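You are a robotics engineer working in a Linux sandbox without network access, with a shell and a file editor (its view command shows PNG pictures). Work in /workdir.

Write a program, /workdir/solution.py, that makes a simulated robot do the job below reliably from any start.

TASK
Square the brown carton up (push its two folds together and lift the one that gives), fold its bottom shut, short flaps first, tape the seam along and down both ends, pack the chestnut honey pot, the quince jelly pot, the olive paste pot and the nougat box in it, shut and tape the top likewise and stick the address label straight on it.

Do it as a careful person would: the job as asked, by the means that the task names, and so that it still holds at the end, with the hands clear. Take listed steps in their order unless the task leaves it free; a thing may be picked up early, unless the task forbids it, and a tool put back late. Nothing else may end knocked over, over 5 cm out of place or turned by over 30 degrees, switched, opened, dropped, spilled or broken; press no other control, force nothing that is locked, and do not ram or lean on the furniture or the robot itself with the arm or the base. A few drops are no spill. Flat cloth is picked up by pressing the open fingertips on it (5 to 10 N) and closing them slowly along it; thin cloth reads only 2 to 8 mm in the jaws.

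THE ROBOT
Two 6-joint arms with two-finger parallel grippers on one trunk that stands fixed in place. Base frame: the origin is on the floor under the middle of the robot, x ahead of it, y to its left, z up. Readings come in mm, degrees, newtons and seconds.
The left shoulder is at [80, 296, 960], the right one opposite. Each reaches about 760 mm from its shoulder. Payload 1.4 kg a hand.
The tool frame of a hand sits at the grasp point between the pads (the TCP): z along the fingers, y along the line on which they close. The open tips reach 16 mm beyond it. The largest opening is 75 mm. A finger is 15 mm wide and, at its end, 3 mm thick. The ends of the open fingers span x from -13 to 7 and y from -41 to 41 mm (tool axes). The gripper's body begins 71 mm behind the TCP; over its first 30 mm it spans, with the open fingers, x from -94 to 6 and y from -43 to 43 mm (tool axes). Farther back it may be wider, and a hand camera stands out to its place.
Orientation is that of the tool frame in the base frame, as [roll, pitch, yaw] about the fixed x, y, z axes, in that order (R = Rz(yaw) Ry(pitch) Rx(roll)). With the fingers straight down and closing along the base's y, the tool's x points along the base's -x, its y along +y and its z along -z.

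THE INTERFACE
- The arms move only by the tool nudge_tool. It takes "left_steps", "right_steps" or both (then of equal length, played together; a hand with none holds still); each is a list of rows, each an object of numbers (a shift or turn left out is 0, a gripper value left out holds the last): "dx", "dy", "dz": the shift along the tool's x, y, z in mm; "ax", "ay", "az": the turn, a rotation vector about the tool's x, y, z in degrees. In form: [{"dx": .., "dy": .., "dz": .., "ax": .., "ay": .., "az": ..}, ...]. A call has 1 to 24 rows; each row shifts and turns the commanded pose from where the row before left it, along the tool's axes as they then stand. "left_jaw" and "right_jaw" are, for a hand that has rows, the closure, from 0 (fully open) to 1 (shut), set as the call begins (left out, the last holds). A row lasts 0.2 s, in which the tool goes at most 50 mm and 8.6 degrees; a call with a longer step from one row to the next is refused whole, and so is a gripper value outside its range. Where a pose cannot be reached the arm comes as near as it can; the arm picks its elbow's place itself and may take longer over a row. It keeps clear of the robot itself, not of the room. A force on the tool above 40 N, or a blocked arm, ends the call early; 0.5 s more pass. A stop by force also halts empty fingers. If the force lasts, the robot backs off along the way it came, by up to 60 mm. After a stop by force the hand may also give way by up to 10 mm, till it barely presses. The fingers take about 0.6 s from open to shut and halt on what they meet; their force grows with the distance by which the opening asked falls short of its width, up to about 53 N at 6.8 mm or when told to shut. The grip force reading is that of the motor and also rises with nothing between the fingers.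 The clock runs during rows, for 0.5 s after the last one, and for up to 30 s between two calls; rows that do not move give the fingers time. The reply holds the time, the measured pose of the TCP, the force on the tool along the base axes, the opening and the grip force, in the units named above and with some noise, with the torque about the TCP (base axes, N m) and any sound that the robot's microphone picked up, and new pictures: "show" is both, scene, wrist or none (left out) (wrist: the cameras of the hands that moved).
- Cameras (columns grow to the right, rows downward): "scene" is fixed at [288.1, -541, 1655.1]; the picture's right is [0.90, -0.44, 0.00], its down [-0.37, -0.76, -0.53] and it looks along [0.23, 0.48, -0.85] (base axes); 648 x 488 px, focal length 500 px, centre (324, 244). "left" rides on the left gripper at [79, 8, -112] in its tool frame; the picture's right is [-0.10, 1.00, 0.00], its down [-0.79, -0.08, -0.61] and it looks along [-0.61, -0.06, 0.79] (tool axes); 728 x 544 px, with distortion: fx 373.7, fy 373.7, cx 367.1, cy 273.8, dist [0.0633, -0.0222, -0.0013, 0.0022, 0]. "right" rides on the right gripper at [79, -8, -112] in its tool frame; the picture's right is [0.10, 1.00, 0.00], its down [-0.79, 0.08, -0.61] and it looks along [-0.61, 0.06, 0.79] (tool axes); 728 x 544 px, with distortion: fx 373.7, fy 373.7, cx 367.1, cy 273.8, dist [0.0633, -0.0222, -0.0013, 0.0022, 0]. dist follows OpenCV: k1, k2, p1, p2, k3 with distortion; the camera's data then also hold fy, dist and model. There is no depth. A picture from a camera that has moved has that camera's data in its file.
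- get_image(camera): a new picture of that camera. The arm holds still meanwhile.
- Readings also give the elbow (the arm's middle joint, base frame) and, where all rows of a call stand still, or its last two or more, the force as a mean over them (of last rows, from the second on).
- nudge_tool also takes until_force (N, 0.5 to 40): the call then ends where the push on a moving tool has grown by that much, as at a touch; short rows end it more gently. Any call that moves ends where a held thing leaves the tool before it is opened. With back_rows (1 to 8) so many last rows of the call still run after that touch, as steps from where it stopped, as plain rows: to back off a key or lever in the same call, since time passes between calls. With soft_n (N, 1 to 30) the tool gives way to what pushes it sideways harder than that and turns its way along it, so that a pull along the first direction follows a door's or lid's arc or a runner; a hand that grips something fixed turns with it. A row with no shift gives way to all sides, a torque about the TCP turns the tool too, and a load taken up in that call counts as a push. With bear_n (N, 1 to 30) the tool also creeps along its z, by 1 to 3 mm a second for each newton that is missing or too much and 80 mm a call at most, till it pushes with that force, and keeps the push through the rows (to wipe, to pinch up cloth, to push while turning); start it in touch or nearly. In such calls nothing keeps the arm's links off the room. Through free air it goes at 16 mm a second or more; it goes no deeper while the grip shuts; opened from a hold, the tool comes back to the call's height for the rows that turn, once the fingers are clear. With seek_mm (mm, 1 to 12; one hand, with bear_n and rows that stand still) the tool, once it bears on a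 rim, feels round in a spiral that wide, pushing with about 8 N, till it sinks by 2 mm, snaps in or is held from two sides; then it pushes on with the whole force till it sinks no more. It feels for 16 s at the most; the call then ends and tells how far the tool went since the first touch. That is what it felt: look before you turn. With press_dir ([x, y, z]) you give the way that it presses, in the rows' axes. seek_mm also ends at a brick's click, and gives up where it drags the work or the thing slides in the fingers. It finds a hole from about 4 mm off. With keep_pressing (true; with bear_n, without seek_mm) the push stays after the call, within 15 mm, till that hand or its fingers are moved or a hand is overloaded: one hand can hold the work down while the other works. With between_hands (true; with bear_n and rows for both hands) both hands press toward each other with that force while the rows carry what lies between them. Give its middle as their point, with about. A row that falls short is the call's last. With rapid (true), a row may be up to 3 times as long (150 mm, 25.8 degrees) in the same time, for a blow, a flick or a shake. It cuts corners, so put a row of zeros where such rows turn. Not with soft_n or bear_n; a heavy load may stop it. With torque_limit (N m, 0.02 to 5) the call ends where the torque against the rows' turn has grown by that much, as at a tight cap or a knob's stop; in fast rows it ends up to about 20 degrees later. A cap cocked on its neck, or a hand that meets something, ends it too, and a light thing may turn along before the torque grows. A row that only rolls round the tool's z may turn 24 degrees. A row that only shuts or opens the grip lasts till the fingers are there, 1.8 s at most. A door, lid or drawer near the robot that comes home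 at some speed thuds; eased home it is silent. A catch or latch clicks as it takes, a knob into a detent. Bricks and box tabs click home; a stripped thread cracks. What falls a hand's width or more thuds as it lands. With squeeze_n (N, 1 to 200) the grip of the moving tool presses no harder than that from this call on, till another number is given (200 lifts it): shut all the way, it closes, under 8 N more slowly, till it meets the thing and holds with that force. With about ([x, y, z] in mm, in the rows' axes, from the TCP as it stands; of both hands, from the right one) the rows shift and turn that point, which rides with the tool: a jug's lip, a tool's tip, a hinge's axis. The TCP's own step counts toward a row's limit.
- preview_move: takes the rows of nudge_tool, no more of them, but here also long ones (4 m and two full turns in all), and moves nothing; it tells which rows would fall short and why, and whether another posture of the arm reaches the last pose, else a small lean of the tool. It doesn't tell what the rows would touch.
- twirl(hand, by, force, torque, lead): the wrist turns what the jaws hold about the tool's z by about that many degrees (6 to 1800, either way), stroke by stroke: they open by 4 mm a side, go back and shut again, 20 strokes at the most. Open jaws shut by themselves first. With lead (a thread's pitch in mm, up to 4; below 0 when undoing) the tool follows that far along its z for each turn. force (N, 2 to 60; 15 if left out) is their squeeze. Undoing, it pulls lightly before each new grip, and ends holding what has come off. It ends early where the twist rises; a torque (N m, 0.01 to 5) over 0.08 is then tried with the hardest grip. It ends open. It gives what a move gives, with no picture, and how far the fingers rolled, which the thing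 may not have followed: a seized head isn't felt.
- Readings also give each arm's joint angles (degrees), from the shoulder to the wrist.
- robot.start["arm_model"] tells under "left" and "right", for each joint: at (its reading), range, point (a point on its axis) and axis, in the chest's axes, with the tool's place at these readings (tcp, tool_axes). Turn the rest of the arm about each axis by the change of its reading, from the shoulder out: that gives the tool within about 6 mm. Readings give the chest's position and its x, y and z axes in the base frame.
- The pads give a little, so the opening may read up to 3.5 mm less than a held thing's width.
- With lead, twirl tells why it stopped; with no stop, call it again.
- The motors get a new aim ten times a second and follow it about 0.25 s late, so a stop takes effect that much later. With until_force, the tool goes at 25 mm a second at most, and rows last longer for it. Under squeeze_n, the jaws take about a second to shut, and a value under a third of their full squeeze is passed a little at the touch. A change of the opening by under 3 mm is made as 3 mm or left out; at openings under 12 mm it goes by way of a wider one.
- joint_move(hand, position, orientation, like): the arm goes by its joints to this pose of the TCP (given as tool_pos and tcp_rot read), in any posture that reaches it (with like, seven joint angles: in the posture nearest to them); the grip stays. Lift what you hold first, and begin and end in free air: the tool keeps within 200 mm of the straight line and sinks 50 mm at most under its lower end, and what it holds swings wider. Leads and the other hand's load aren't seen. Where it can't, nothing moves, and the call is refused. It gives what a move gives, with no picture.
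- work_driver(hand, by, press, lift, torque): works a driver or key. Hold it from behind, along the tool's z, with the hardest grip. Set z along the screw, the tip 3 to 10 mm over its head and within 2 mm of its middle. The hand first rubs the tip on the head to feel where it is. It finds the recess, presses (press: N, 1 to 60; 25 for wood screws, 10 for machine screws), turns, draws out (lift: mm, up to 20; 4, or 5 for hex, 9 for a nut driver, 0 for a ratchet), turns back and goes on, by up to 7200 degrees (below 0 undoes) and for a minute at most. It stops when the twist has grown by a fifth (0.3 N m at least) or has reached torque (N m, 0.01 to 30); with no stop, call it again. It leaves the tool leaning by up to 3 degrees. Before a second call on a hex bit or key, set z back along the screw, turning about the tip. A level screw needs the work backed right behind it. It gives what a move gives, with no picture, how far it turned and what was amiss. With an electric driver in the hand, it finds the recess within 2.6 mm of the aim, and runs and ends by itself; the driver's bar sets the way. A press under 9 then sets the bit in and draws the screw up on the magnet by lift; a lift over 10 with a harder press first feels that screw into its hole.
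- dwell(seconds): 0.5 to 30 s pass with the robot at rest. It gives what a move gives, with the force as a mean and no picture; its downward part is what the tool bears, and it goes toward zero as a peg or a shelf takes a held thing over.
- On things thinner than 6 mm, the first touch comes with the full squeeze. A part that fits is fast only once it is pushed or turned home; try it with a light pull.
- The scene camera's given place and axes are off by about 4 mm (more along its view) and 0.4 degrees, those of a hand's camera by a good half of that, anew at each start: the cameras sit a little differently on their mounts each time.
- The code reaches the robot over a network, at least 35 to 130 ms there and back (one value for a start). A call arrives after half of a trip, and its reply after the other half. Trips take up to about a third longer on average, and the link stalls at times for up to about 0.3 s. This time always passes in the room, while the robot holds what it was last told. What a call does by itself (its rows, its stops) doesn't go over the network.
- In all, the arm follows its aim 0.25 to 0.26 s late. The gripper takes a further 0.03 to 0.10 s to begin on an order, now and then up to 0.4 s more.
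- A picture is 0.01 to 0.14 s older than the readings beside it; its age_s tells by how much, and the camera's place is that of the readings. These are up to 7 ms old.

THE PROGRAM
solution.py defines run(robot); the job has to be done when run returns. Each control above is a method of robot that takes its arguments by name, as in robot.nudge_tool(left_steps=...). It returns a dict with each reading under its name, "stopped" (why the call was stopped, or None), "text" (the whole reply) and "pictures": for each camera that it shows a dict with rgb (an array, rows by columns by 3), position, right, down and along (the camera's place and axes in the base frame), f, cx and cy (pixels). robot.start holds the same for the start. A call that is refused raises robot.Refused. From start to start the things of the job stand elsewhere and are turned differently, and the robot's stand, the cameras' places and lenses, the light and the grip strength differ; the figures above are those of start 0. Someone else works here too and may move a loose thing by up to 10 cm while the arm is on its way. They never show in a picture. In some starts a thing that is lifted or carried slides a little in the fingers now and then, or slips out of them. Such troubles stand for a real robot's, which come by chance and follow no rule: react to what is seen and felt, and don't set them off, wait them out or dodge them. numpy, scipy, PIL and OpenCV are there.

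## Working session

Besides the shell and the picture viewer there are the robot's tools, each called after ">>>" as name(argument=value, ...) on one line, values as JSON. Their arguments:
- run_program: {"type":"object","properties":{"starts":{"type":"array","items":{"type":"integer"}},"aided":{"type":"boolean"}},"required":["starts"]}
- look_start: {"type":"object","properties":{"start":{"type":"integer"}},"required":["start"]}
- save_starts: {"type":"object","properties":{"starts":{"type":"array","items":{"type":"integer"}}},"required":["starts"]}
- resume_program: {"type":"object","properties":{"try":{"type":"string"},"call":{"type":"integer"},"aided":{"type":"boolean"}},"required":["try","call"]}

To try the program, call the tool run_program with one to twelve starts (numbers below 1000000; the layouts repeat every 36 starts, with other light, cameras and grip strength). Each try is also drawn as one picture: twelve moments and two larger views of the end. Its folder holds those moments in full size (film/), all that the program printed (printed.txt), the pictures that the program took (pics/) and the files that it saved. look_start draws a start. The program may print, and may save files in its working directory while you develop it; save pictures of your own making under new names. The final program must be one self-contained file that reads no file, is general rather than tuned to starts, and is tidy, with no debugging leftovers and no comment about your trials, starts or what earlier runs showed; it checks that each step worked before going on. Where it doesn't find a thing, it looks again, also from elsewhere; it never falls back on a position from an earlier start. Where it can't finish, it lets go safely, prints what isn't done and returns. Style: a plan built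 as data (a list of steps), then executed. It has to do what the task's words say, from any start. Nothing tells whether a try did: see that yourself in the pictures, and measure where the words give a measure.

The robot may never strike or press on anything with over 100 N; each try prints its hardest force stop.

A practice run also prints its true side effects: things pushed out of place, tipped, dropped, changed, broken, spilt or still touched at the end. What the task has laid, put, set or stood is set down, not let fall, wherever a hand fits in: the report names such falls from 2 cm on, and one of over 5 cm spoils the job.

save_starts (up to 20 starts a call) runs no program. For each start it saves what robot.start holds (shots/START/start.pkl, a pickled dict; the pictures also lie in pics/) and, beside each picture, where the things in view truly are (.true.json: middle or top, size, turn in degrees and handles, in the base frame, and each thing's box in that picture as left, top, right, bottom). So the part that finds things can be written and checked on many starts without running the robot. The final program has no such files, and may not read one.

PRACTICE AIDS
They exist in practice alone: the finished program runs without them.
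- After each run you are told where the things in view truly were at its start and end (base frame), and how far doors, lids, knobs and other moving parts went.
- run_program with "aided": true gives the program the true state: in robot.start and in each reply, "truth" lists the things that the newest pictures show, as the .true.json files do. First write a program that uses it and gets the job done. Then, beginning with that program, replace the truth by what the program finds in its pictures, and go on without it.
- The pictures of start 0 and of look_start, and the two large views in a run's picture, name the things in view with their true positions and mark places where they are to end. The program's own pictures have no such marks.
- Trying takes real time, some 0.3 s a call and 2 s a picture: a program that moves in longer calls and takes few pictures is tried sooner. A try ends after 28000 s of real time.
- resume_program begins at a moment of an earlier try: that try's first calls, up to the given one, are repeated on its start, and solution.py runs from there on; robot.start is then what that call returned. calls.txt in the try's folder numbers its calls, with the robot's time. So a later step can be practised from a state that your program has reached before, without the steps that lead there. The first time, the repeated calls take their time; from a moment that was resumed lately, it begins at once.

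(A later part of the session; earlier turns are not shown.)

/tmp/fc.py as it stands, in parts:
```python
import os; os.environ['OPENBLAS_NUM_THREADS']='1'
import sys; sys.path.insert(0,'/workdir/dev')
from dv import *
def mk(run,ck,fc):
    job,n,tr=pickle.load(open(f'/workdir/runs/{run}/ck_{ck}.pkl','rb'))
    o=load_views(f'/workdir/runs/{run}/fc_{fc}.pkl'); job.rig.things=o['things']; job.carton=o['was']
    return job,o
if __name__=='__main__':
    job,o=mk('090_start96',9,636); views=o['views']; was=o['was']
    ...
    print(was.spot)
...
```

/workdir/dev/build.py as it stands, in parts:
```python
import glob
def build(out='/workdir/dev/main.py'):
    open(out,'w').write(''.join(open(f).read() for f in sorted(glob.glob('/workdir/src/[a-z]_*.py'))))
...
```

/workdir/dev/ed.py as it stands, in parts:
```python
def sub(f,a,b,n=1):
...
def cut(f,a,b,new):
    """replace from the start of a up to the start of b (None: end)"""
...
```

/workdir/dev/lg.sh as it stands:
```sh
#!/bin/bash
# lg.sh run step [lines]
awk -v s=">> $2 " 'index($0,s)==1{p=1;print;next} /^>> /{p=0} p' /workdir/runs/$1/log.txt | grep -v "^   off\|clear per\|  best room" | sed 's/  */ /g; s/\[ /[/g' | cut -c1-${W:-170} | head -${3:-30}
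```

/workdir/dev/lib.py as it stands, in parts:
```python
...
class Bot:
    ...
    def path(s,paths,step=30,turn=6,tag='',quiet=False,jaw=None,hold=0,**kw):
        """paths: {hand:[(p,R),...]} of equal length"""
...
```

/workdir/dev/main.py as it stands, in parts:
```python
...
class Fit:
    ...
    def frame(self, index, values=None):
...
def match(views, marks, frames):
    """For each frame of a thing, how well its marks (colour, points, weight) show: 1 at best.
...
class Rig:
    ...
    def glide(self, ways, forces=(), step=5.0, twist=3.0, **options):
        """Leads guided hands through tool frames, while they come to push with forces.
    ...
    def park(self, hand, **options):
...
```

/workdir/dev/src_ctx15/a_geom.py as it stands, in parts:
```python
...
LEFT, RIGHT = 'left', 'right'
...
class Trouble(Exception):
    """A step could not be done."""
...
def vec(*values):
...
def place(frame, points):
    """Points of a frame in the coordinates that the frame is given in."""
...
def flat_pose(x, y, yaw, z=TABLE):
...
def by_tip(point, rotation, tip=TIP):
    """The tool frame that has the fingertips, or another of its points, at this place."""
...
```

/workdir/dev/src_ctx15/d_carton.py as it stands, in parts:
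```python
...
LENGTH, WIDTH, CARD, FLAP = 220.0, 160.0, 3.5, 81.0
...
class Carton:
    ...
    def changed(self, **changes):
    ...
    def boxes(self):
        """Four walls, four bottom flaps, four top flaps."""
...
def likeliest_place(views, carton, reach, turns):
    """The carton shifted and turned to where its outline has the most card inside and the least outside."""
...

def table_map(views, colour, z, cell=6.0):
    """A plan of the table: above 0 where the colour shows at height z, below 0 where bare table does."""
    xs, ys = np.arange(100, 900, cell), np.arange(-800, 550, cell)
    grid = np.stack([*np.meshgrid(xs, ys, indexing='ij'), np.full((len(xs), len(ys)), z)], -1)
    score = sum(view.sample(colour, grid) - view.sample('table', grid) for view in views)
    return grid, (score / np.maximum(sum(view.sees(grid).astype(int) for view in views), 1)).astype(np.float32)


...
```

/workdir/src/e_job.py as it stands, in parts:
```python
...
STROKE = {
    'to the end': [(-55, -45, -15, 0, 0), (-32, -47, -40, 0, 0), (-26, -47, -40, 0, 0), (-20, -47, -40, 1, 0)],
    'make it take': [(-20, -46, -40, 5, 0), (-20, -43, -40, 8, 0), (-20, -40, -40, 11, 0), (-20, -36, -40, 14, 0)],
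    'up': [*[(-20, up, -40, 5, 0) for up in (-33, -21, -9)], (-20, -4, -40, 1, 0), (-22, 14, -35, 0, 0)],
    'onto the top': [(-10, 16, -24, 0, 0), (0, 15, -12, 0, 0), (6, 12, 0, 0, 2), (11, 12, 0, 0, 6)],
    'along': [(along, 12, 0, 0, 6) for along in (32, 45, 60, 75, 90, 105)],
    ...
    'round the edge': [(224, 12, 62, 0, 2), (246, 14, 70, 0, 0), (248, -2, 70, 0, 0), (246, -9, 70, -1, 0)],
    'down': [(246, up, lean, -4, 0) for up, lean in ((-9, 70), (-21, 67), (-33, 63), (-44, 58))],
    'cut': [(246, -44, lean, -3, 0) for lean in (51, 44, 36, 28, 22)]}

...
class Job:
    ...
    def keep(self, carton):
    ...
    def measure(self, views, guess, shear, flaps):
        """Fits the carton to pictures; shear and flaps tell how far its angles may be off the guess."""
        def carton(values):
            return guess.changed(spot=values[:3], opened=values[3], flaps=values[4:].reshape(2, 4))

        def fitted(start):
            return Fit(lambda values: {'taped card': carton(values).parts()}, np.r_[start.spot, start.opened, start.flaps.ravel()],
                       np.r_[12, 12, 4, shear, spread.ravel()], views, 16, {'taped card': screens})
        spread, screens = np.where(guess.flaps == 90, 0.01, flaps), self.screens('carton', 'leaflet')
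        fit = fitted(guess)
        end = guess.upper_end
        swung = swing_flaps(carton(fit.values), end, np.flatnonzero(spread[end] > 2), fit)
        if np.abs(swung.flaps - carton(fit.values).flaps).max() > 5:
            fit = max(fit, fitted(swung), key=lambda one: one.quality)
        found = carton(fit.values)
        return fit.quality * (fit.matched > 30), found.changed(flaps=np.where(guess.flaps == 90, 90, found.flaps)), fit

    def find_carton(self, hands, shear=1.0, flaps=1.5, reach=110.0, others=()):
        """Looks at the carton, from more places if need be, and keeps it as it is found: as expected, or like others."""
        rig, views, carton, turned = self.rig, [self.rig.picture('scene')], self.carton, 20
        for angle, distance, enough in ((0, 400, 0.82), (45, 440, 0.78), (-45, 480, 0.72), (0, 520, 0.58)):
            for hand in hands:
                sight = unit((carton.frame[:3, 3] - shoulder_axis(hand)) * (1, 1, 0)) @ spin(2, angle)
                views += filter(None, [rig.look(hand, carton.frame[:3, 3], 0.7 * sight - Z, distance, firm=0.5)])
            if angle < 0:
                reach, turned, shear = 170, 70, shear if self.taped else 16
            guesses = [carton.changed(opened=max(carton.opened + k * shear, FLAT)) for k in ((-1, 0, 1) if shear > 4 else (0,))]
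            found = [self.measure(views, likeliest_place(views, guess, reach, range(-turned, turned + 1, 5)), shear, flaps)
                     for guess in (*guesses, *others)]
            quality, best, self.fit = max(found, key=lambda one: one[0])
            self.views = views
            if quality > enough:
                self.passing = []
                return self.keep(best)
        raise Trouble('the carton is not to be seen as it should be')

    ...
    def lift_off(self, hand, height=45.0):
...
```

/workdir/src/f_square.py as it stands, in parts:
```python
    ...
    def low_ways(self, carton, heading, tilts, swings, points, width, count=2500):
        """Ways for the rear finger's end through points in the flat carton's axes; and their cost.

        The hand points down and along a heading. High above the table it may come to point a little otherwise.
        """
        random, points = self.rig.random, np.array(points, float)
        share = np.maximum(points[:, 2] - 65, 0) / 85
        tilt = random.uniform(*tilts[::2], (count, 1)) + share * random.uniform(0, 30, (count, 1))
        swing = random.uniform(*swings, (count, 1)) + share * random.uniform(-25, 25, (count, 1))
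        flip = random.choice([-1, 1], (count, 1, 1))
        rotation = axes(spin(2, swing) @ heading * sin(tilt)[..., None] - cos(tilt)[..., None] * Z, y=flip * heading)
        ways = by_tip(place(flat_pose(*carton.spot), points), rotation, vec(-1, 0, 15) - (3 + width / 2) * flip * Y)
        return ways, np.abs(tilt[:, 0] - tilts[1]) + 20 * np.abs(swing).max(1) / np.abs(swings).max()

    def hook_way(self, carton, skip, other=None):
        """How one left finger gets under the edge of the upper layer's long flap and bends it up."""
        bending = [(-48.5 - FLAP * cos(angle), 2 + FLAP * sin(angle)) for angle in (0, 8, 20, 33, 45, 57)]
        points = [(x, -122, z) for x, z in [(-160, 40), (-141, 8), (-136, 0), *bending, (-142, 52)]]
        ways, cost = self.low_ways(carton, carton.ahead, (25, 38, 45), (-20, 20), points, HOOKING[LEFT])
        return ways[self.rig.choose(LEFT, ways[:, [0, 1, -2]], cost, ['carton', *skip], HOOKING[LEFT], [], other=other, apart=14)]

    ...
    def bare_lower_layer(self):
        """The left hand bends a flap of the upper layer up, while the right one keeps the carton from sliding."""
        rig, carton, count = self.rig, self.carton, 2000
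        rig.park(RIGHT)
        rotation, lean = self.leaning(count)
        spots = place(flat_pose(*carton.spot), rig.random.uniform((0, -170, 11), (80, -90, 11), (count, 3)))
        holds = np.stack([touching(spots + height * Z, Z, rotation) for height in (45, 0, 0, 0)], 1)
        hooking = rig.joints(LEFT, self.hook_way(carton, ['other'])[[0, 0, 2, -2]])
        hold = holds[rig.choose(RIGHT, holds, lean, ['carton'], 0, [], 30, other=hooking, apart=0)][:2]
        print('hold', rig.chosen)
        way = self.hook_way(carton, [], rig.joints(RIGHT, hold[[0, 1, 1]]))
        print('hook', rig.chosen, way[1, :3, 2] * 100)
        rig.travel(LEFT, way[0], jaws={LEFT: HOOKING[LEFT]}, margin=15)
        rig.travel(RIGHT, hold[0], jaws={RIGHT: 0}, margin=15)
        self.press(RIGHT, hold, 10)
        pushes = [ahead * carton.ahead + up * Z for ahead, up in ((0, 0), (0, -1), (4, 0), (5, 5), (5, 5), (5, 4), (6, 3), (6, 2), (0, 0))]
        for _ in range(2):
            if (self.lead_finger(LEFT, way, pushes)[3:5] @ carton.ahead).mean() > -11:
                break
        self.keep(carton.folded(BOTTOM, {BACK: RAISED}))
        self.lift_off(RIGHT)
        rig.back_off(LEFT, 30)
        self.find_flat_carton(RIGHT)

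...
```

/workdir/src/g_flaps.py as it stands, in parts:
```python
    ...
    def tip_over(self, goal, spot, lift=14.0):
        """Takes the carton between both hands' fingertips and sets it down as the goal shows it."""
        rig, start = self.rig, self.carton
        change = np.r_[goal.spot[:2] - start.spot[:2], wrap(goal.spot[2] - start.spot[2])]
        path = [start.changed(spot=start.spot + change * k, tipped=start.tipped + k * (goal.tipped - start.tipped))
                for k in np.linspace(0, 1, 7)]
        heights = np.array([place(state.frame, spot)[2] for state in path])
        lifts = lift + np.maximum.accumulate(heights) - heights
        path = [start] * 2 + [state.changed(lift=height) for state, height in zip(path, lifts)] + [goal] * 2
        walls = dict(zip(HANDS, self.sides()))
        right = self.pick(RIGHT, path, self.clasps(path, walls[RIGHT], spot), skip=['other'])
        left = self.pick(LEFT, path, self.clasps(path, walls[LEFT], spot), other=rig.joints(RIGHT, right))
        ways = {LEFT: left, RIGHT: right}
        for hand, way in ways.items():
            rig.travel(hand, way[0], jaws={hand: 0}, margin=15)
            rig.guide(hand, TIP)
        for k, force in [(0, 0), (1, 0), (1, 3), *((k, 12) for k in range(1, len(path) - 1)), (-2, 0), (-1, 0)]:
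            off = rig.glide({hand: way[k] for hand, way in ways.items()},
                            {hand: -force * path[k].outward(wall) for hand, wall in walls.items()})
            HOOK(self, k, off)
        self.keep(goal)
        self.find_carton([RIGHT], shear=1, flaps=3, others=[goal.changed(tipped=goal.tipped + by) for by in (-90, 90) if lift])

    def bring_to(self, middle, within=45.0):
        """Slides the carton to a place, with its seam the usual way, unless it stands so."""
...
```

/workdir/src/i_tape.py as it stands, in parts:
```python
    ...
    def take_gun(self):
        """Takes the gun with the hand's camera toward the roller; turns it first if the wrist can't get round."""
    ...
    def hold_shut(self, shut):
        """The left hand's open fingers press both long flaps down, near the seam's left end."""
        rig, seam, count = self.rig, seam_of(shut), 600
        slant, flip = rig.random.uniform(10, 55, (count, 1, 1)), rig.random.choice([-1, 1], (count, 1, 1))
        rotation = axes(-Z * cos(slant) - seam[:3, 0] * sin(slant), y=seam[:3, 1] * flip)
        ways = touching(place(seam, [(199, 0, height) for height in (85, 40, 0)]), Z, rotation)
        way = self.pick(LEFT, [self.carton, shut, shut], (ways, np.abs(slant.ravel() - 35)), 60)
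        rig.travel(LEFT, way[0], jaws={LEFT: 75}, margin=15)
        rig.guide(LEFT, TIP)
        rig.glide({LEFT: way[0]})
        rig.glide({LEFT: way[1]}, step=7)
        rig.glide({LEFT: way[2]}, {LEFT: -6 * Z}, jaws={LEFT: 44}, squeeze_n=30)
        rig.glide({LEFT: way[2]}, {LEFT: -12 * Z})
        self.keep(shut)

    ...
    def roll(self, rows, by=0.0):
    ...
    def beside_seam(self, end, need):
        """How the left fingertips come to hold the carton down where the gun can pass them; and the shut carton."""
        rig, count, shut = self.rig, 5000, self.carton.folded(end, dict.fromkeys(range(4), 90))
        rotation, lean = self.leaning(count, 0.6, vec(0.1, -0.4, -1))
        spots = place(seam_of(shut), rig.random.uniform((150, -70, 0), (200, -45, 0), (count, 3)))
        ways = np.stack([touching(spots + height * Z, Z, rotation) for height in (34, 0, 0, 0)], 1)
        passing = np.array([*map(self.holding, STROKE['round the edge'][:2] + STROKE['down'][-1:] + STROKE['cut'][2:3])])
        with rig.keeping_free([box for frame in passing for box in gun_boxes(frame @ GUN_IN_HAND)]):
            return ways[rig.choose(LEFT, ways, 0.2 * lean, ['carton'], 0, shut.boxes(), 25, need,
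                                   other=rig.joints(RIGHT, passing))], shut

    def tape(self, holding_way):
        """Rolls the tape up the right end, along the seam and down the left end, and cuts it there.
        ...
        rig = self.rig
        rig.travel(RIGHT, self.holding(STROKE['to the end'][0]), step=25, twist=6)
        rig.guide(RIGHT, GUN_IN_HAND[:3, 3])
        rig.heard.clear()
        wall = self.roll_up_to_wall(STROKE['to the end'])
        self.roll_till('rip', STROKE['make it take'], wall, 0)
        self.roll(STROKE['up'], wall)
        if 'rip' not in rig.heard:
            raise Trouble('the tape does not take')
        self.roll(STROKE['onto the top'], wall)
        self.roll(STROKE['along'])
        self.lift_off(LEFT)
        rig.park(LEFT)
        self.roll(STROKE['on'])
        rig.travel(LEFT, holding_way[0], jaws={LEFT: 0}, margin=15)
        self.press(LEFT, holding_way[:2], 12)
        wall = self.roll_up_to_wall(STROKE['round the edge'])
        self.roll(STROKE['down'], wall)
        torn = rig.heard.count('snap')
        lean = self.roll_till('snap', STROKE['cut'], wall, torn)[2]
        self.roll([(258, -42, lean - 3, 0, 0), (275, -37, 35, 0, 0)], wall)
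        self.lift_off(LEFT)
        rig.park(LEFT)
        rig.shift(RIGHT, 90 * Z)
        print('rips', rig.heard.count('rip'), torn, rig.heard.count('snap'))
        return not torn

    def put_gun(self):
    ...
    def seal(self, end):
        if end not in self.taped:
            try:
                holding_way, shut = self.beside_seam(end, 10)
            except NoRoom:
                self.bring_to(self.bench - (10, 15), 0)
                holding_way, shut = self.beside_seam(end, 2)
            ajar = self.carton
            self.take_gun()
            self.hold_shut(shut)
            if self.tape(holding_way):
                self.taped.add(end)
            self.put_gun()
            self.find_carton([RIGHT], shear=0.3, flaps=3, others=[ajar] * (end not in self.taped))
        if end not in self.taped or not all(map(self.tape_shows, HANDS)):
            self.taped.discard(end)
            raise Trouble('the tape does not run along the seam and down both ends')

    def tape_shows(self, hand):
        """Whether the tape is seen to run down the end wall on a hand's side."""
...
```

>>> resume_program(try="095_start131", call=351)

```text
start 131: the program ran to its end; ended at 697 s after 53 calls; force stops 0; side effects: pacco back bottom is still touched; pacco front bottom is still touched; pk gun is still touched; picture: runs/098_start131/film.png
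truly, at the start (base frame, mm): brown carton middle [446.0, -173.0, 722.0], turned -62.0 degrees; chestnut honey pot middle [329.0, 132.0, 753.0], turned 65.0 degrees; brown carton inside top [407.0, -194.0, 803.0], turned -62.0 degrees; quince jelly pot middle [316.0, 38.0, 753.0], turned 158.0 degrees; olive paste pot middle [471.0, 12.0, 753.0], turned -149.0 degrees; nougat box middle [505.0, 132.0, 755.0], turned 180.0 degrees; address label middle [616.0, -12.0, 795.0], turned -120.0 degrees; brown carton left bottom flap middle [355.0, -187.0, 728.0], turned to 0.0 degrees (shut 90.0, open 0.0); brown carton front bottom flap middle [365.0, -216.0, 722.0], turned to 0.0 degrees (shut 90.0, open 0.0); brown carton left wall middle [432.0, -147.0, 728.0], turned to 2.0 degrees (shut 90.0, open 0.0); brown carton left top flap middle [509.0, -106.0, 728.0], turned to 0.0 degrees (shut 90.0, open 0.0); brown carton back bottom flap middle [440.0, -357.0, 731.0], turned to 0.0 degrees (shut 90.0, open 0.0); brown carton front top flap middle [527.0, -131.0, 722.0], turned to 0.0 degrees (shut 90.0, open 0.0); brown carton back wall middle [521.0, -315.0, 731.0], turned to 178.0 degrees (shut 90.0, open 0.0); brown carton right bottom flap middle [457.0, -382.0, 725.0], turned to -0.0 degrees (shut 90.0, open 0.0); label feeder middle [639.0, -25.0, 757.0], turned -120.0 degrees
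truly, at the end (base frame, mm): brown carton middle [483.0, -102.0, 851.0], turned 124.0 degrees; chestnut honey pot middle [329.0, 132.0, 753.0], turned 65.0 degrees; brown carton inside top [415.0, -148.0, 896.0], turned 124.0 degrees; address label middle [616.0, -12.0, 795.0], turned -120.0 degrees; brown carton right bottom flap middle [374.0, -88.0, 898.0], turned to 90.0 degrees (shut 90.0, open 0.0); brown carton right wall middle [352.0, -54.0, 851.0], turned to 88.9 degrees (shut 90.0, open 0.0); red tape gun middle [551.0, -358.0, 1002.0], turned 122.0 degrees; brown carton back bottom flap middle [379.0, -168.0, 902.0], turned to 90.3 degrees (shut 90.0, open 0.0); brown carton front bottom flap middle [449.0, -125.0, 902.0], turned to 90.3 degrees (shut 90.0, open 0.0); brown carton back wall middle [345.0, -191.0, 851.0], turned to 91.1 degrees (shut 90.0, open 0.0); brown carton left bottom flap middle [454.0, -205.0, 898.0], turned to 90.0 degrees (shut 90.0, open 0.0); brown carton back top flap middle [345.0, -191.0, 760.0], turned to -0.0 degrees (shut 90.0, open 0.0); brown carton left wall middle [476.0, -239.0, 851.0], turned to 88.9 degrees (shut 90.0, open 0.0); brown carton left top flap middle [477.0, -240.0, 764.0], turned to -0.9 degrees (shut 90.0, open 0.0); label feeder middle [639.0, -25.0, 757.0], turned -120.0 degrees; leaflet middle [811.0, -385.0, 853.0], turned -78.0 degrees
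truly, parts that move: brown carton left bottom flap turns from 90 (shut) to 0 (open) degrees: 0 at the start, 0 to 90 on the way, 90 at the end; brown carton front bottom flap turns from 90 (shut) to 0 (open) degrees: 0 at the start, 0 to 90.3 on the way, 90.3 at the end; brown carton left wall turns from 90 (shut) to 0 (open) degrees: 2 at the start, 2 to 88.9 on the way, 88.9 at the end; brown carton left top flap turns from 90 (shut) to 0 (open) degrees: 0 at the start, -0.9 to 0 on the way, -0.9 at the end; brown carton back bottom flap turns from 90 (shut) to 0 (open) degrees: 0 at the start, 0 to 90.3 on the way, 90.3 at the end; brown carton front top flap turns from 90 (shut) to 0 (open) degrees: 0 at the start, 0 to 0 on the way, 0 at the end; brown carton back wall turns from 90 (shut) to 0 (open) degrees: 178 at the start, 91.1 to 178 on the way, 91.1 at the end; brown carton right bottom flap turns from 90 (shut) to 0 (open) degrees: -0 at the start, -0 to 90 on the way, 90 at the end
('095_start131', 8, 10) 612.0 612.4
9 tape its bottom: TypeError("'NoneType' object is not iterable") @attempt/seal/tape/roll 123s cpu2
```

```bash
cd /workdir && W=150 dev/lg.sh 098_start131 9 26 | grep "row\|feel" | cut -c5-
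```

```text
 -55 -45 -15 | -57 -5 -45 | F -5 -3 -4 | L 5 -1 23 | 0
 -32 -60 -26 | -40 -3 -62 | F 3 2 -3 | L 6 1 23 | 0
 -26 -60 -26 | -28 -2 -62 | F -5 -3 -4 | L 6 0 22 | 0
l [4.7 7.4 7.8 8.3 8.3] -6.769727139379115
 -20 -60 -26 | -8 1 -59 | F -2 2 -4 | L 6 0 23 | 0
 -20 -57 -29 | -9 3 -59 | F -1 3 -5 | L 6 0 22 | 0
 -20 -54 -32 | -9 3 -56 | F 0 2 -4 | L 6 0 23 | 0
 -20 -51 -35 | -9 0 -51 | F 1 2 -4 | L 6 1 22 | 0
 -20 -48 -38 | -9 1 -47 | F -1 3 -4 | L 6 1 22 | 1
 -20 -33 -40 | -9 -1 -33 | F -6 0 -2 | L 6 1 23 | 2
 -20 -21 -40 | -9 -1 -23 | F -5 0 -6 | L 5 0 23 | 2
 -20 -9 -40 | -9 0 -8 | F -5 -1 -8 | L 6 0 22 | 3
 -20 -4 -40 | -12 1 -2 | F -4 -1 -5 | L 6 0 23 | 3
 -22 14 -35 | -15 -1 15 | F -1 0 -5 | L 6 0 22 | 3
```

```bash
cd /workdir && sed -n '736,750p' runs/095_start114/calls.txt | tr '\n' ';'; echo; sed -n '822,838p' runs/095_start114/calls.txt | tr '\n' ';'; echo;  sed -n '857,872p' runs/095_start114/calls.txt | tr '\n' ';'; ls runs/095_start114/film; grep -n "GIVE\b.*=\|^STICK\|def sag" -A2 src/a_geom.py | head -20; grep -n "def touching" -A10 src/a_geom.py
```

```text
736 1291.7 s nudge_tool;737 1293.4 s nudge_tool;738 1297.4 s nudge_tool;739 1298.5 s nudge_tool;740 1300.5 s nudge_tool;741 1302.7 s nudge_tool;742 1303.8 s nudge_tool;743 1309.3 s nudge_tool;744 1312.5 s nudge_tool;745 1313.8 s nudge_tool;746 1317.3 s nudge_tool;747 1318.5 s nudge_tool;748 1319.6 s nudge_tool;749 1320.8 s nudge_tool;750 1322.0 s nudge_tool;
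822 1446.4 s get_image;823 1450.1 s nudge_tool;824 1451.2 s nudge_tool;825 1452.4 s nudge_tool;826 1453.5 s nudge_tool;827 1454.7 s nudge_tool;828 1456.8 s nudge_tool;829 1458.6 s nudge_tool;830 1462.6 s nudge_tool;831 1463.8 s nudge_tool;832 1465.7 s nudge_tool;833 1467.9 s nudge_tool;834 1469.0 s nudge_tool;835 1469.8 s joint_move;836 1470.6 s joint_move;837 1471.3 s nudge_tool;838 1472.9 s nudge_tool;
857 1505.2 s get_image;858 1509.3 s nudge_tool;859 1510.5 s nudge_tool;860 1511.6 s nudge_tool;861 1512.8 s nudge_tool;862 1513.9 s nudge_tool;863 1515.9 s nudge_tool;864 1517.6 s nudge_tool;865 1521.6 s nudge_tool;866 1522.8 s nudge_tool;867 1524.7 s nudge_tool;868 1526.9 s nudge_tool;869 1528.1 s nudge_tool;870 1528.9 s joint_move;871 1529.7 s joint_move;872 1530.4 s nudge_tool;00_0s.png
01_200s.png
02_422s.png
03_677s.png
04_895s.png
05_1006s.png
06_1167s.png
07_1222s.png
08_1278s.png
09_1423s.png
10_1503s.png
11_1607s.png
218:GIVE, STICK = 3.28 / vec(150, 150, 150, 18, 10, 10), vec(0.1, 0.25, 0.2, 1.1, 0.6, 0.55)
219-TRUNK = [block((-80, 165), (-432, 432), (805, 873)), block((-90, 0), (-45, 45), (0, 1700))]
220-
--
267:def sag(q):
268-    """How far play and give let the links hang below what the motors read."""
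269-    forearm, wrist = q[..., 1] + q[..., 2] - 90, q[..., 1:4].sum(-1) - 180
288:def touching(point, normal, rotation, width=0.0):
289-    """The tool frame whose fingertips just touch a face at this point; the normal points out of the face."""
290-    stand_off = np.abs((normal[..., None, :] @ rotation)[..., 0, :]) @ (TIP_HALF + width / 2 * Y)
291-    return by_tip(point + normal * stand_off[..., None], rotation)
292-
293-
294-def finger_balls(width):
295-    """Balls (x, y, z, radius) in the tool frame that cover the fingers."""
296-    shape = [(4, 1, 12, 4.5), (-4, 1, 12, 4.5), (-2, 2, 0, 8), (-7, 4, -15, 9), (-9, 7, -33, 12), (-27, 5, -33, 9),
297-             (-10, 12, -55, 14), (-35, 12, -54, 14), (-60, 12, -58, 12), (-81, 12, -63, 11)]
298-    return np.array([(x, s * (y + width / 2), z, r) for x, y, z, r in shape for s in (-1, 1)])
```

```bash
cd /workdir && W=170 dev/lg.sh 095_start132 3 30 | grep -v "WHY\|^  *$" | cut -c1-170 | head -24; grep -h "^hook\|^hold" runs/095*/log.txt | tr '\n' ';'; cat /tmp/t7.py
```

```text
>> 3 square the carton up 201s
hold [22.9 27. 26.2]
hook [18.9 10.5 35.3] [50.7 -31.3 -80.3]
 l tip [-142.2 -120.2 8.7] miss [1.9 -0.5 0.7] F [-2.9 5.7 1.8]
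 l tip [-138.4 -118.9 1.5] miss [3. -1.8 -0.1] F [-8.4 7.8 7.7]
 l tip [-126.3 -117.5 3.1] miss [-2.5 -3.2 0.3] F [-8.2 3.4 1. ]
 l tip [-116.6 -116.5 24.8] miss [-11.5 -4.1 -10.1] F [-4.3 0.3 -5.5]
 l tip [-111.2 -117.3 42.9] miss [-12.8 -3.3 -11.8] F [-3.2 0.6 -6.8]
 l tip [-101.8 -118.2 58.8] miss [-13.9 -2.4 -11.4] F [-3.3 -0.5 -5.6]
 l tip [-88.9 -118.5 72.4] miss [-16.1 -2.2 -11.8] F [-6.8 6.2 -3.2]
 #136 left hand out of reach, approached as far as the arm can: row 2 (row 2: the arm would meet the other arm; short by 7.0 mm and 1.0 degrees)
 #139 left hand out of reach, approached as far as the arm can: row 2 (row 2: the arm would meet the other arm; short by 11.0 mm and 2.0 degrees)
 #142 left hand out of reach, approached as far as the arm can: row 2 (row 2: the arm would meet the other arm; short by 18.0 mm and 3.0 degrees)
RETRY an arm has fallen short
right [11.2 9.2 28. ] [358. -138.7 889.6] [88.6 18.3 -42.7] [35.7 -25.1 -90. ]
slide [467.7 -148.3 -15.5] [459.5 -163.1 -15.8] 89
left [17.5 25.4 10.1] [449.8 -80.1 748. ] [-7.3 -16. -98.4] [-7.3 -16. -98.4]
right [43.3 20.4 0.1] [385.1 -326. 747. ] [0.1 0.1 -100. ] [0.1 0.1 -100. ]
hold [14.5 26.9 18.7]
hook [14.3 12. 29.4] [48.2 -35.7 -80. ]
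 l tip [-139.3 -123.3 10.6] miss [-1.1 2.7 -1.2] F [-3.6 5.8 3.4]
 l tip [-136.4 -123.2 1.7] miss [1. 2.5 -0.3] F [-6.8 6.8 7.2]
 l tip [-119.6 -114.1 8.4] miss [-9.2 -6.5 -5. ] F [-4.6 6.4 2. ]
 l tip [-109. -117.6 30.2] miss [-19. -3. -15.6] F [-0.2 -0.8 -3.7]
hold [11.9 28.7 15.4];hook [13.9 14.9 13.9] [ 59.8 -23.3 -76.7];hold [34.3 33.1  0.4];hook [45.4 16.1  5.6] [ 52.9 -10.4 -84.2];hold [16.8 26.1 19.8];hook [14.1 16.3 14.4] [ 55.5 -26.8 -78.7];hold [33.8 32.5  0. ];hook [22.8 19.3  1. ] [ 53.4 -30.1 -79. ];hold [22.9 27.  26.2];hook [18.9 10.5 35.3] [ 50.7 -31.3 -80.3];hold [14.5 26.9 18.7];hook [14.3 12.  29.4] [ 48.2 -35.7 -80. ];hold [13.9 33.   0.3];hook [36.1 13.5 11.3] [ 53.1  -3.7 -84.7];exec(open('/tmp/fc.py').read().split("if __name__")[0])
import sim
job,n,tr=pickle.load(open('/workdir/runs/090_start91/ck_4.pkl','rb')); rig=job.rig
f=sim.Fake({}); f.T={h:rig[h].aim for h in HANDS}; f.w={h:rig[h].width for h in HANDS}; f.job=job; rig.robot=f; sim.patch(f)
for a in rig.arms.values(): a.aim_known=True
Job.find_carton=lambda *a,**k:None
_r=Rig.route
def r(s,hand,goal,margin=22,skip=(),tries=250):
    p=_r(s,hand,goal,margin,skip,tries); a=s[hand]; print(hand,margin,tries,'ends',s.clearance(hand,np.array([a.q_goal,goal])),p is not None and len(p))
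    if p and goal is HOME:
        p=[a.q_goal]+p
        for x,y in zip(p,p[1:]):
            L=np.linspace(x,y,25); print(y.round(),a.forward(y)[:3,3].round(),s.clearance(hand,L).round().astype(int))
        p=p[1:]
    return p
Rig.route=r
job.set_square()
```

```bash
cd /workdir && cat > /tmp/e1.py <<'E'
import sys; sys.path.insert(0,'/workdir/dev')
from ed import *
cut('e_job.py',"    'to the end':","    'onto the top'","""    'to the end': [(-55, -40, -20, 0, 0), (-32, -42, -46, 0, 0), (-26, -44, -46, 0, 0), (-20, -44, -46, 1, 0)],
    'make it take': [(-20, -44, -46, 5, 0), (-20, -42, -49, 5, 0), (-20, -40, -52, 6, 0), (-20, -37, -55, 8, 0)],
    'up': [*[(-20, up, -46, 5, 0) for up in (-33, -21, -9)], (-20, -4, -44, 1, 0), (-22, 14, -35, 0, 0)],
""")
sub('e_job.py',"""(-33, 63), (-44, 58))],
    'cut': [(246, -44, lean, -3, 0) for lean in (51, 44, 36, 28, 22)]}""","""(-33, 63))],
    'tilt back': [(246, -42, 58, -4, 0), (246, -42, 51, -3, 0), (246, -42, 44, -3, 0)],
    'cut': [(246, -42, lean, -3, 0) for lean in (36, 28, 22)]}""")
sub('i_tape.py',"STROKE['down'][-1:] + STROKE['cut'][2:3]","STROKE['tilt back'][:1] + STROKE['cut'][:1]")
sub('i_tape.py',"""        torn = rig.heard.count('snap')
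""","""        torn = rig.heard.count('snap')
        self.roll(STROKE['tilt back'], wall)
""")
sub('i_tape.py',"(258, -42, lean - 3, 0, 0), (275, -37, 35, 0, 0)","(258, -40, lean - 3, 0, 0), (275, -36, 35, 0, 0)")
sub('i_tape.py',"rig.glide({LEFT: way[2]}, {LEFT: -12 * Z})","if rig[LEFT].force[2] < 20:\n            rig.glide({LEFT: way[2]}, {LEFT: -9 * Z})")
cut('i_tape.py',"        if end not in self.taped:\n            try:","        if end not in self.taped or not","""        if end not in self.taped:
            self.bring_to(self.bench)
            try:
                holding_way, shut = self.beside_seam(end, 10)
            except NoRoom:
                self.bring_to(self.bench - (10, 15), 0)
                holding_way, shut = self.beside_seam(end, 2)
            ajar = self.carton
            self.take_gun()
            try:
                self.hold_shut(shut)
                if self.tape(holding_way):
                    self.taped.add(end)
            finally:
                self.rig.things['carton'] += ajar.boxes() * (end not in self.taped)
            self.put_gun()
            self.find_carton([RIGHT], shear=0.3, flaps=3, others=[ajar] * (end not in self.taped))
""")
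sub('i_tape.py',"""            raise Trouble('the tape does not take')""","""            self.roll([(-70, 14, -30, 0, 0)])
            self.lift_off(LEFT, 85)
            raise Trouble('the tape does not take')""")
sub('f_square.py',"""        ways = by_tip(place(flat_pose(*carton.spot), points), rotation, vec(-1, 0, 15) - (3 + width / 2) * flip * Y)
""","""        finger = vec(-1, 0, 15) - (3 + width / 2) * flip * Y - np.outer(np.clip(points[:, 2] / 2 - 6, 0, 8), Z)
        ways = by_tip(place(flat_pose(*carton.spot), points), rotation, finger)
""")
sub('f_square.py',"""High above the table it may come to point a little otherwise.
""","""Off the table the finger reaches a little past the points,
        and high above it the hand may come to point otherwise.
""")
sub('f_square.py',"(0, 8, 20, 33, 45, 57)]","(0, 8, 20, 34, 48, 60)]")
sub('f_square.py',"""        pushes = [ahead * carton.ahead + up * Z for ahead, up in ((0, 0), (0, -1), (4, 0), (5, 5), (5, 5), (5, 4), (6, 3), (6, 2), (0, 0))]""",
"""        pushes = [ahead * carton.ahead + up * Z for ahead, up in (
            (0, 0), (0, -1), (4, 0), (5, 4), (4, 3), (3, 2), (3, 1.5), (3, 1), (0, 0))]""")
sub('e_job.py',"""        return fit.quality * (fit.matched > 30), found""","""        return fit.quality * (fit.matched > 30), found""")
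sub('e_job.py',"""            quality, best, self.fit = max(found""","""            if self.taped and any(other.tipped != carton.tipped for other in others):
                found = [(quality * min(0.3 + 1.2 * tape_on_ends(views, state), 1), state, fit) for quality, state, fit in found]
            print('   found', *[(round(q, 2), s.tipped) for q, s, _ in found])
            quality, best, self.fit = max(found""")
sub('d_carton.py',"def table_map(","""def tape_on_ends(views, carton):
    \"\"\"How well the bottom's tape shows on an end wall. Lying or standing, the carton's outline is much the same.\"\"\"
    legs = [[(side * (LENGTH / 2 + CARD), y, z, side, 0, 0) for y in (-10, 0, 10) for z in (-38, -28)] for side in (-1, 1)]
    return max(match([view], [('tape', leg, 1)], carton.frame[None])[0] for leg in legs for view in views)


def table_map(""")
sub('g_flaps.py',"""        self.keep(goal)
        self.find_carton([RIGHT], shear=1, flaps=3, others""","""        self.keep(goal)
        rig.park(RIGHT)
        self.find_carton([RIGHT], shear=1, flaps=3, others""")
E
python /tmp/e1.py && python dev/build.py; grep -n "def by_tip" -A3 src/a_geom.py; ls runs/095_start{154,132}/fc_5* | tr '\n' ' '; cat > /tmp/t9.py <<'E'
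exec(open('/tmp/fc.py').read().split("if __name__")[0])
import glob,re
for run in sorted(glob.glob('/workdir/runs/09[0-5]*')):
    L=open(run+'/log.txt').read()
    if '>> 10' not in L: continue
    for n in re.findall(r'#(\d+) v\d',L.split('>> 10')[1].split('>> 11')[0]):
        if not os.path.exists(run+'/ck_9.pkl'): continue
        job,o=mk(run.split('/')[-1],9,n); views=o['views'][:2]; was=o['was']; out=[]
        for t in (was.tipped,was.tipped-90,was.tipped+90):
            g=was.changed(tipped=t); q,c,fit=job.measure(views,likeliest_place(views,g,110,range(-20,21,5)),1,3); out.append(f'{t}: q{q:.2f} t{tape_on_ends(views,c):.2f}')
        print(run[-12:],n,*out,sep=' | ')
E
python /tmp/t9.py
```

```text
283:def by_tip(point, rotation, tip=TIP):
284-    """The tool frame that has the fingertips, or another of its points, at this place."""
285-    return pose(point - (rotation @ np.asarray(tip, float)[..., None])[..., 0], rotation)
286-
runs/095_start132/fc_508.pkl runs/095_start132/fc_527.pkl runs/095_start132/fc_552.pkl runs/095_start132/fc_560.pkl runs/095_start132/fc_571.pkl runs/095_start132/fc_581.pkl runs/095_start132/fc_591.pkl runs/095_start154/fc_512.pkl runs/095_start154/fc_541.pkl runs/095_start154/fc_569.pkl runs/095_start154/fc_588.pkl 090_start102 | 443 | 0: q0.92 t0.40 | -90: q0.88 t0.40 | 90: q0.84 t0.40
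090_start102 | 462 | -90: q1.00 t0.40 | -180: q0.85 t0.40 | 0: q0.87 t0.40
090_start107 | 453 | 0: q0.96 t0.40 | -90: q0.94 t0.49 | 90: q0.91 t0.40
090_start107 | 472 | -90: q0.96 t0.92 | -180: q0.75 t0.55 | 0: q0.71 t0.40
/090_start73 | 473 | 0: q0.96 t0.40 | -90: q0.72 t0.40 | 90: q0.69 t0.40
/090_start73 | 492 | -90: q0.95 t0.40 | -180: q0.71 t0.40 | 0: q0.71 t0.40
/090_start75 | 419 | 0: q0.91 t0.40 | -90: q0.88 t0.40 | 90: q0.79 t0.40
/090_start75 | 438 | -90: q0.95 t0.92 | -180: q0.85 t0.40 | 0: q0.75 t0.40
/090_start78 | 546 | 0: q0.93 t0.40 | -90: q0.91 t0.40 | 90: q0.91 t0.40
/090_start78 | 565 | -90: q0.86 t0.81 | -180: q0.86 t0.55 | 0: q0.79 t0.40
/090_start78 | 584 | -90: q0.97 t0.40 | -180: q0.85 t0.40 | 0: q0.72 t0.40
/090_start85 | 484 | 0: q0.93 t0.91 | -90: q0.85 t0.86 | 90: q0.69 t0.69
/090_start85 | 503 | -90: q0.92 t0.73 | -180: q0.87 t0.78 | 0: q0.81 t0.40
/090_start85 | 524 | -90: q0.97 t0.40 | -180: q0.86 t0.40 | 0: q0.77 t0.40
/090_start85 | 543 | -90: q0.95 t0.40 | -180: q0.90 t0.40 | 0: q0.83 t0.40
/090_start96 | 636 | 0: q0.99 t0.40 | -90: q0.86 t0.40 | 90: q0.78 t0.40
092_start107 | 468 | 90: q0.91 t0.92 | 0: q0.53 t0.40 | 180: q0.66 t0.50
092_start107 | 489 | 0: q0.97 t0.40 | -90: q0.91 t0.57 | 90: q0.73 t0.42
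092_start107 | 509 | -90: q0.95 t0.89 | -180: q0.82 t0.53 | 0: q0.84 t0.40
092_start138 | 444 | 0: q0.97 t0.40 | -90: q0.88 t0.40 | 90: q0.83 t0.40
092_start138 | 463 | -90: q0.95 t0.40 | -180: q0.75 t0.40 | 0: q0.68 t0.40
/092_start78 | 485 | 0: q0.87 t0.40 | -90: q0.82 t0.40 | 90: q0.64 t0.40
/092_start78 | 504 | -90: q0.82 t0.40 | -180: q0.93 t0.66 | 0: q0.93 t0.40
/092_start78 | 523 | -90: q0.85 t0.40 | -180: q0.93 t0.40 | 0: q0.91 t0.40
/092_start78 | 543 | -90: q0.96 t0.40 | -180: q0.84 t0.40 | 0: q0.81 t0.40
/092_start96 | 458 | 0: q0.97 t0.40 | -90: q0.89 t0.40 | 90: q0.84 t0.40
/092_start96 | 480 | -90: q0.55 t0.92 | -180: q0.77 t0.87 | 0: q0.57 t0.40
095_start112 | 474 | 0: q0.96 t0.40 | -90: q0.94 t0.40 | 90: q0.68 t0.40
095_start112 | 493 | -90: q0.83 t0.40 | -180: q0.94 t0.40 | 0: q0.88 t0.40
095_start112 | 513 | -90: q0.85 t0.40 | -180: q0.97 t0.40 | 0: q0.96 t0.40
095_start112 | 532 | -90: q1.00 t0.40 | -180: q0.73 t0.40 | 0: q0.76 t0.40
095_start114 | 442 | 0: q0.96 t0.66 | -90: q0.88 t0.92 | 90: q0.79 t0.60
095_start114 | 461 | -90: q0.80 t0.86 | -180: q0.90 t0.92 | 0: q0.95 t0.92
095_start114 | 480 | -90: q0.94 t0.92 | -180: q0.79 t0.92 | 0: q0.79 t0.67
095_start127 | 444 | 0: q0.96 t0.40 | -90: q0.90 t0.40 | 90: q0.79 t0.40
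095_start127 | 463 | -90: q0.79 t0.65 | -180: q0.91 t0.70 | 0: q0.97 t0.92
095_start127 | 483 | -90: q0.99 t0.92 | -180: q0.86 t0.73 | 0: q0.71 t0.40
095_start132 | 508 | 0: q0.96 t0.40 | -90: q0.88 t0.40 | 90: q0.92 t0.40
095_start132 | 527 | -90: q0.79 t0.40 | -180: q0.93 t0.40 | 0: q0.95 t0.40
095_start132 | 552 | -90: q0.51 t0.40 | -180: q0.49 t0.40 | 0: q0.00 t0.40
095_start132 | 560 | -90: q0.96 t0.40 | -180: q0.77 t0.50 | 0: q0.62 t0.40
095_start154 | 512 | 0: q0.90 t0.40 | -90: q0.92 t0.40 | 90: q0.87 t0.40
```

```bash
cd /workdir; wc -l src/*.py; cat /tmp/t9.py | head -80; ls runs 2>/dev/null | tail -5; ls | head -30
```

```text
   318 src/a_geom.py
   232 src/b_vision.py
   425 src/c_rig.py
   203 src/d_carton.py
   161 src/d_things.py
   286 src/e_job.py
   258 src/f_square.py
   267 src/g_flaps.py
   131 src/h_goods.py
   196 src/i_tape.py
    79 src/j_label.py
    38 src/k_run.py
  2594 total
exec(open('/tmp/fc.py').read().split("if __name__")[0])
import glob,re
for run in sorted(glob.glob('/workdir/runs/09[0-5]*')):
    L=open(run+'/log.txt').read()
    if '>> 10' not in L: continue
    for n in re.findall(r'#(\d+) v\d',L.split('>> 10')[1].split('>> 11')[0]):
        if not os.path.exists(run+'/ck_9.pkl'): continue
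        job,o=mk(run.split('/')[-1],9,n); views=o['views'][:2]; was=o['was']; out=[]
        for t in (was.tipped,was.tipped-90,was.tipped+90):
            g=was.changed(tipped=t); q,c,fit=job.measure(views,likeliest_place(views,g,110,range(-20,21,5)),1,3); out.append(f'{t}: q{q:.2f} t{tape_on_ends(views,c):.2f}')
        print(run[-12:],n,*out,sep=' | ')
095_start132
095_start154
096_start131
097_start131
098_start131
dev
pics
runs
shots
solution.py
src
start0
v
```

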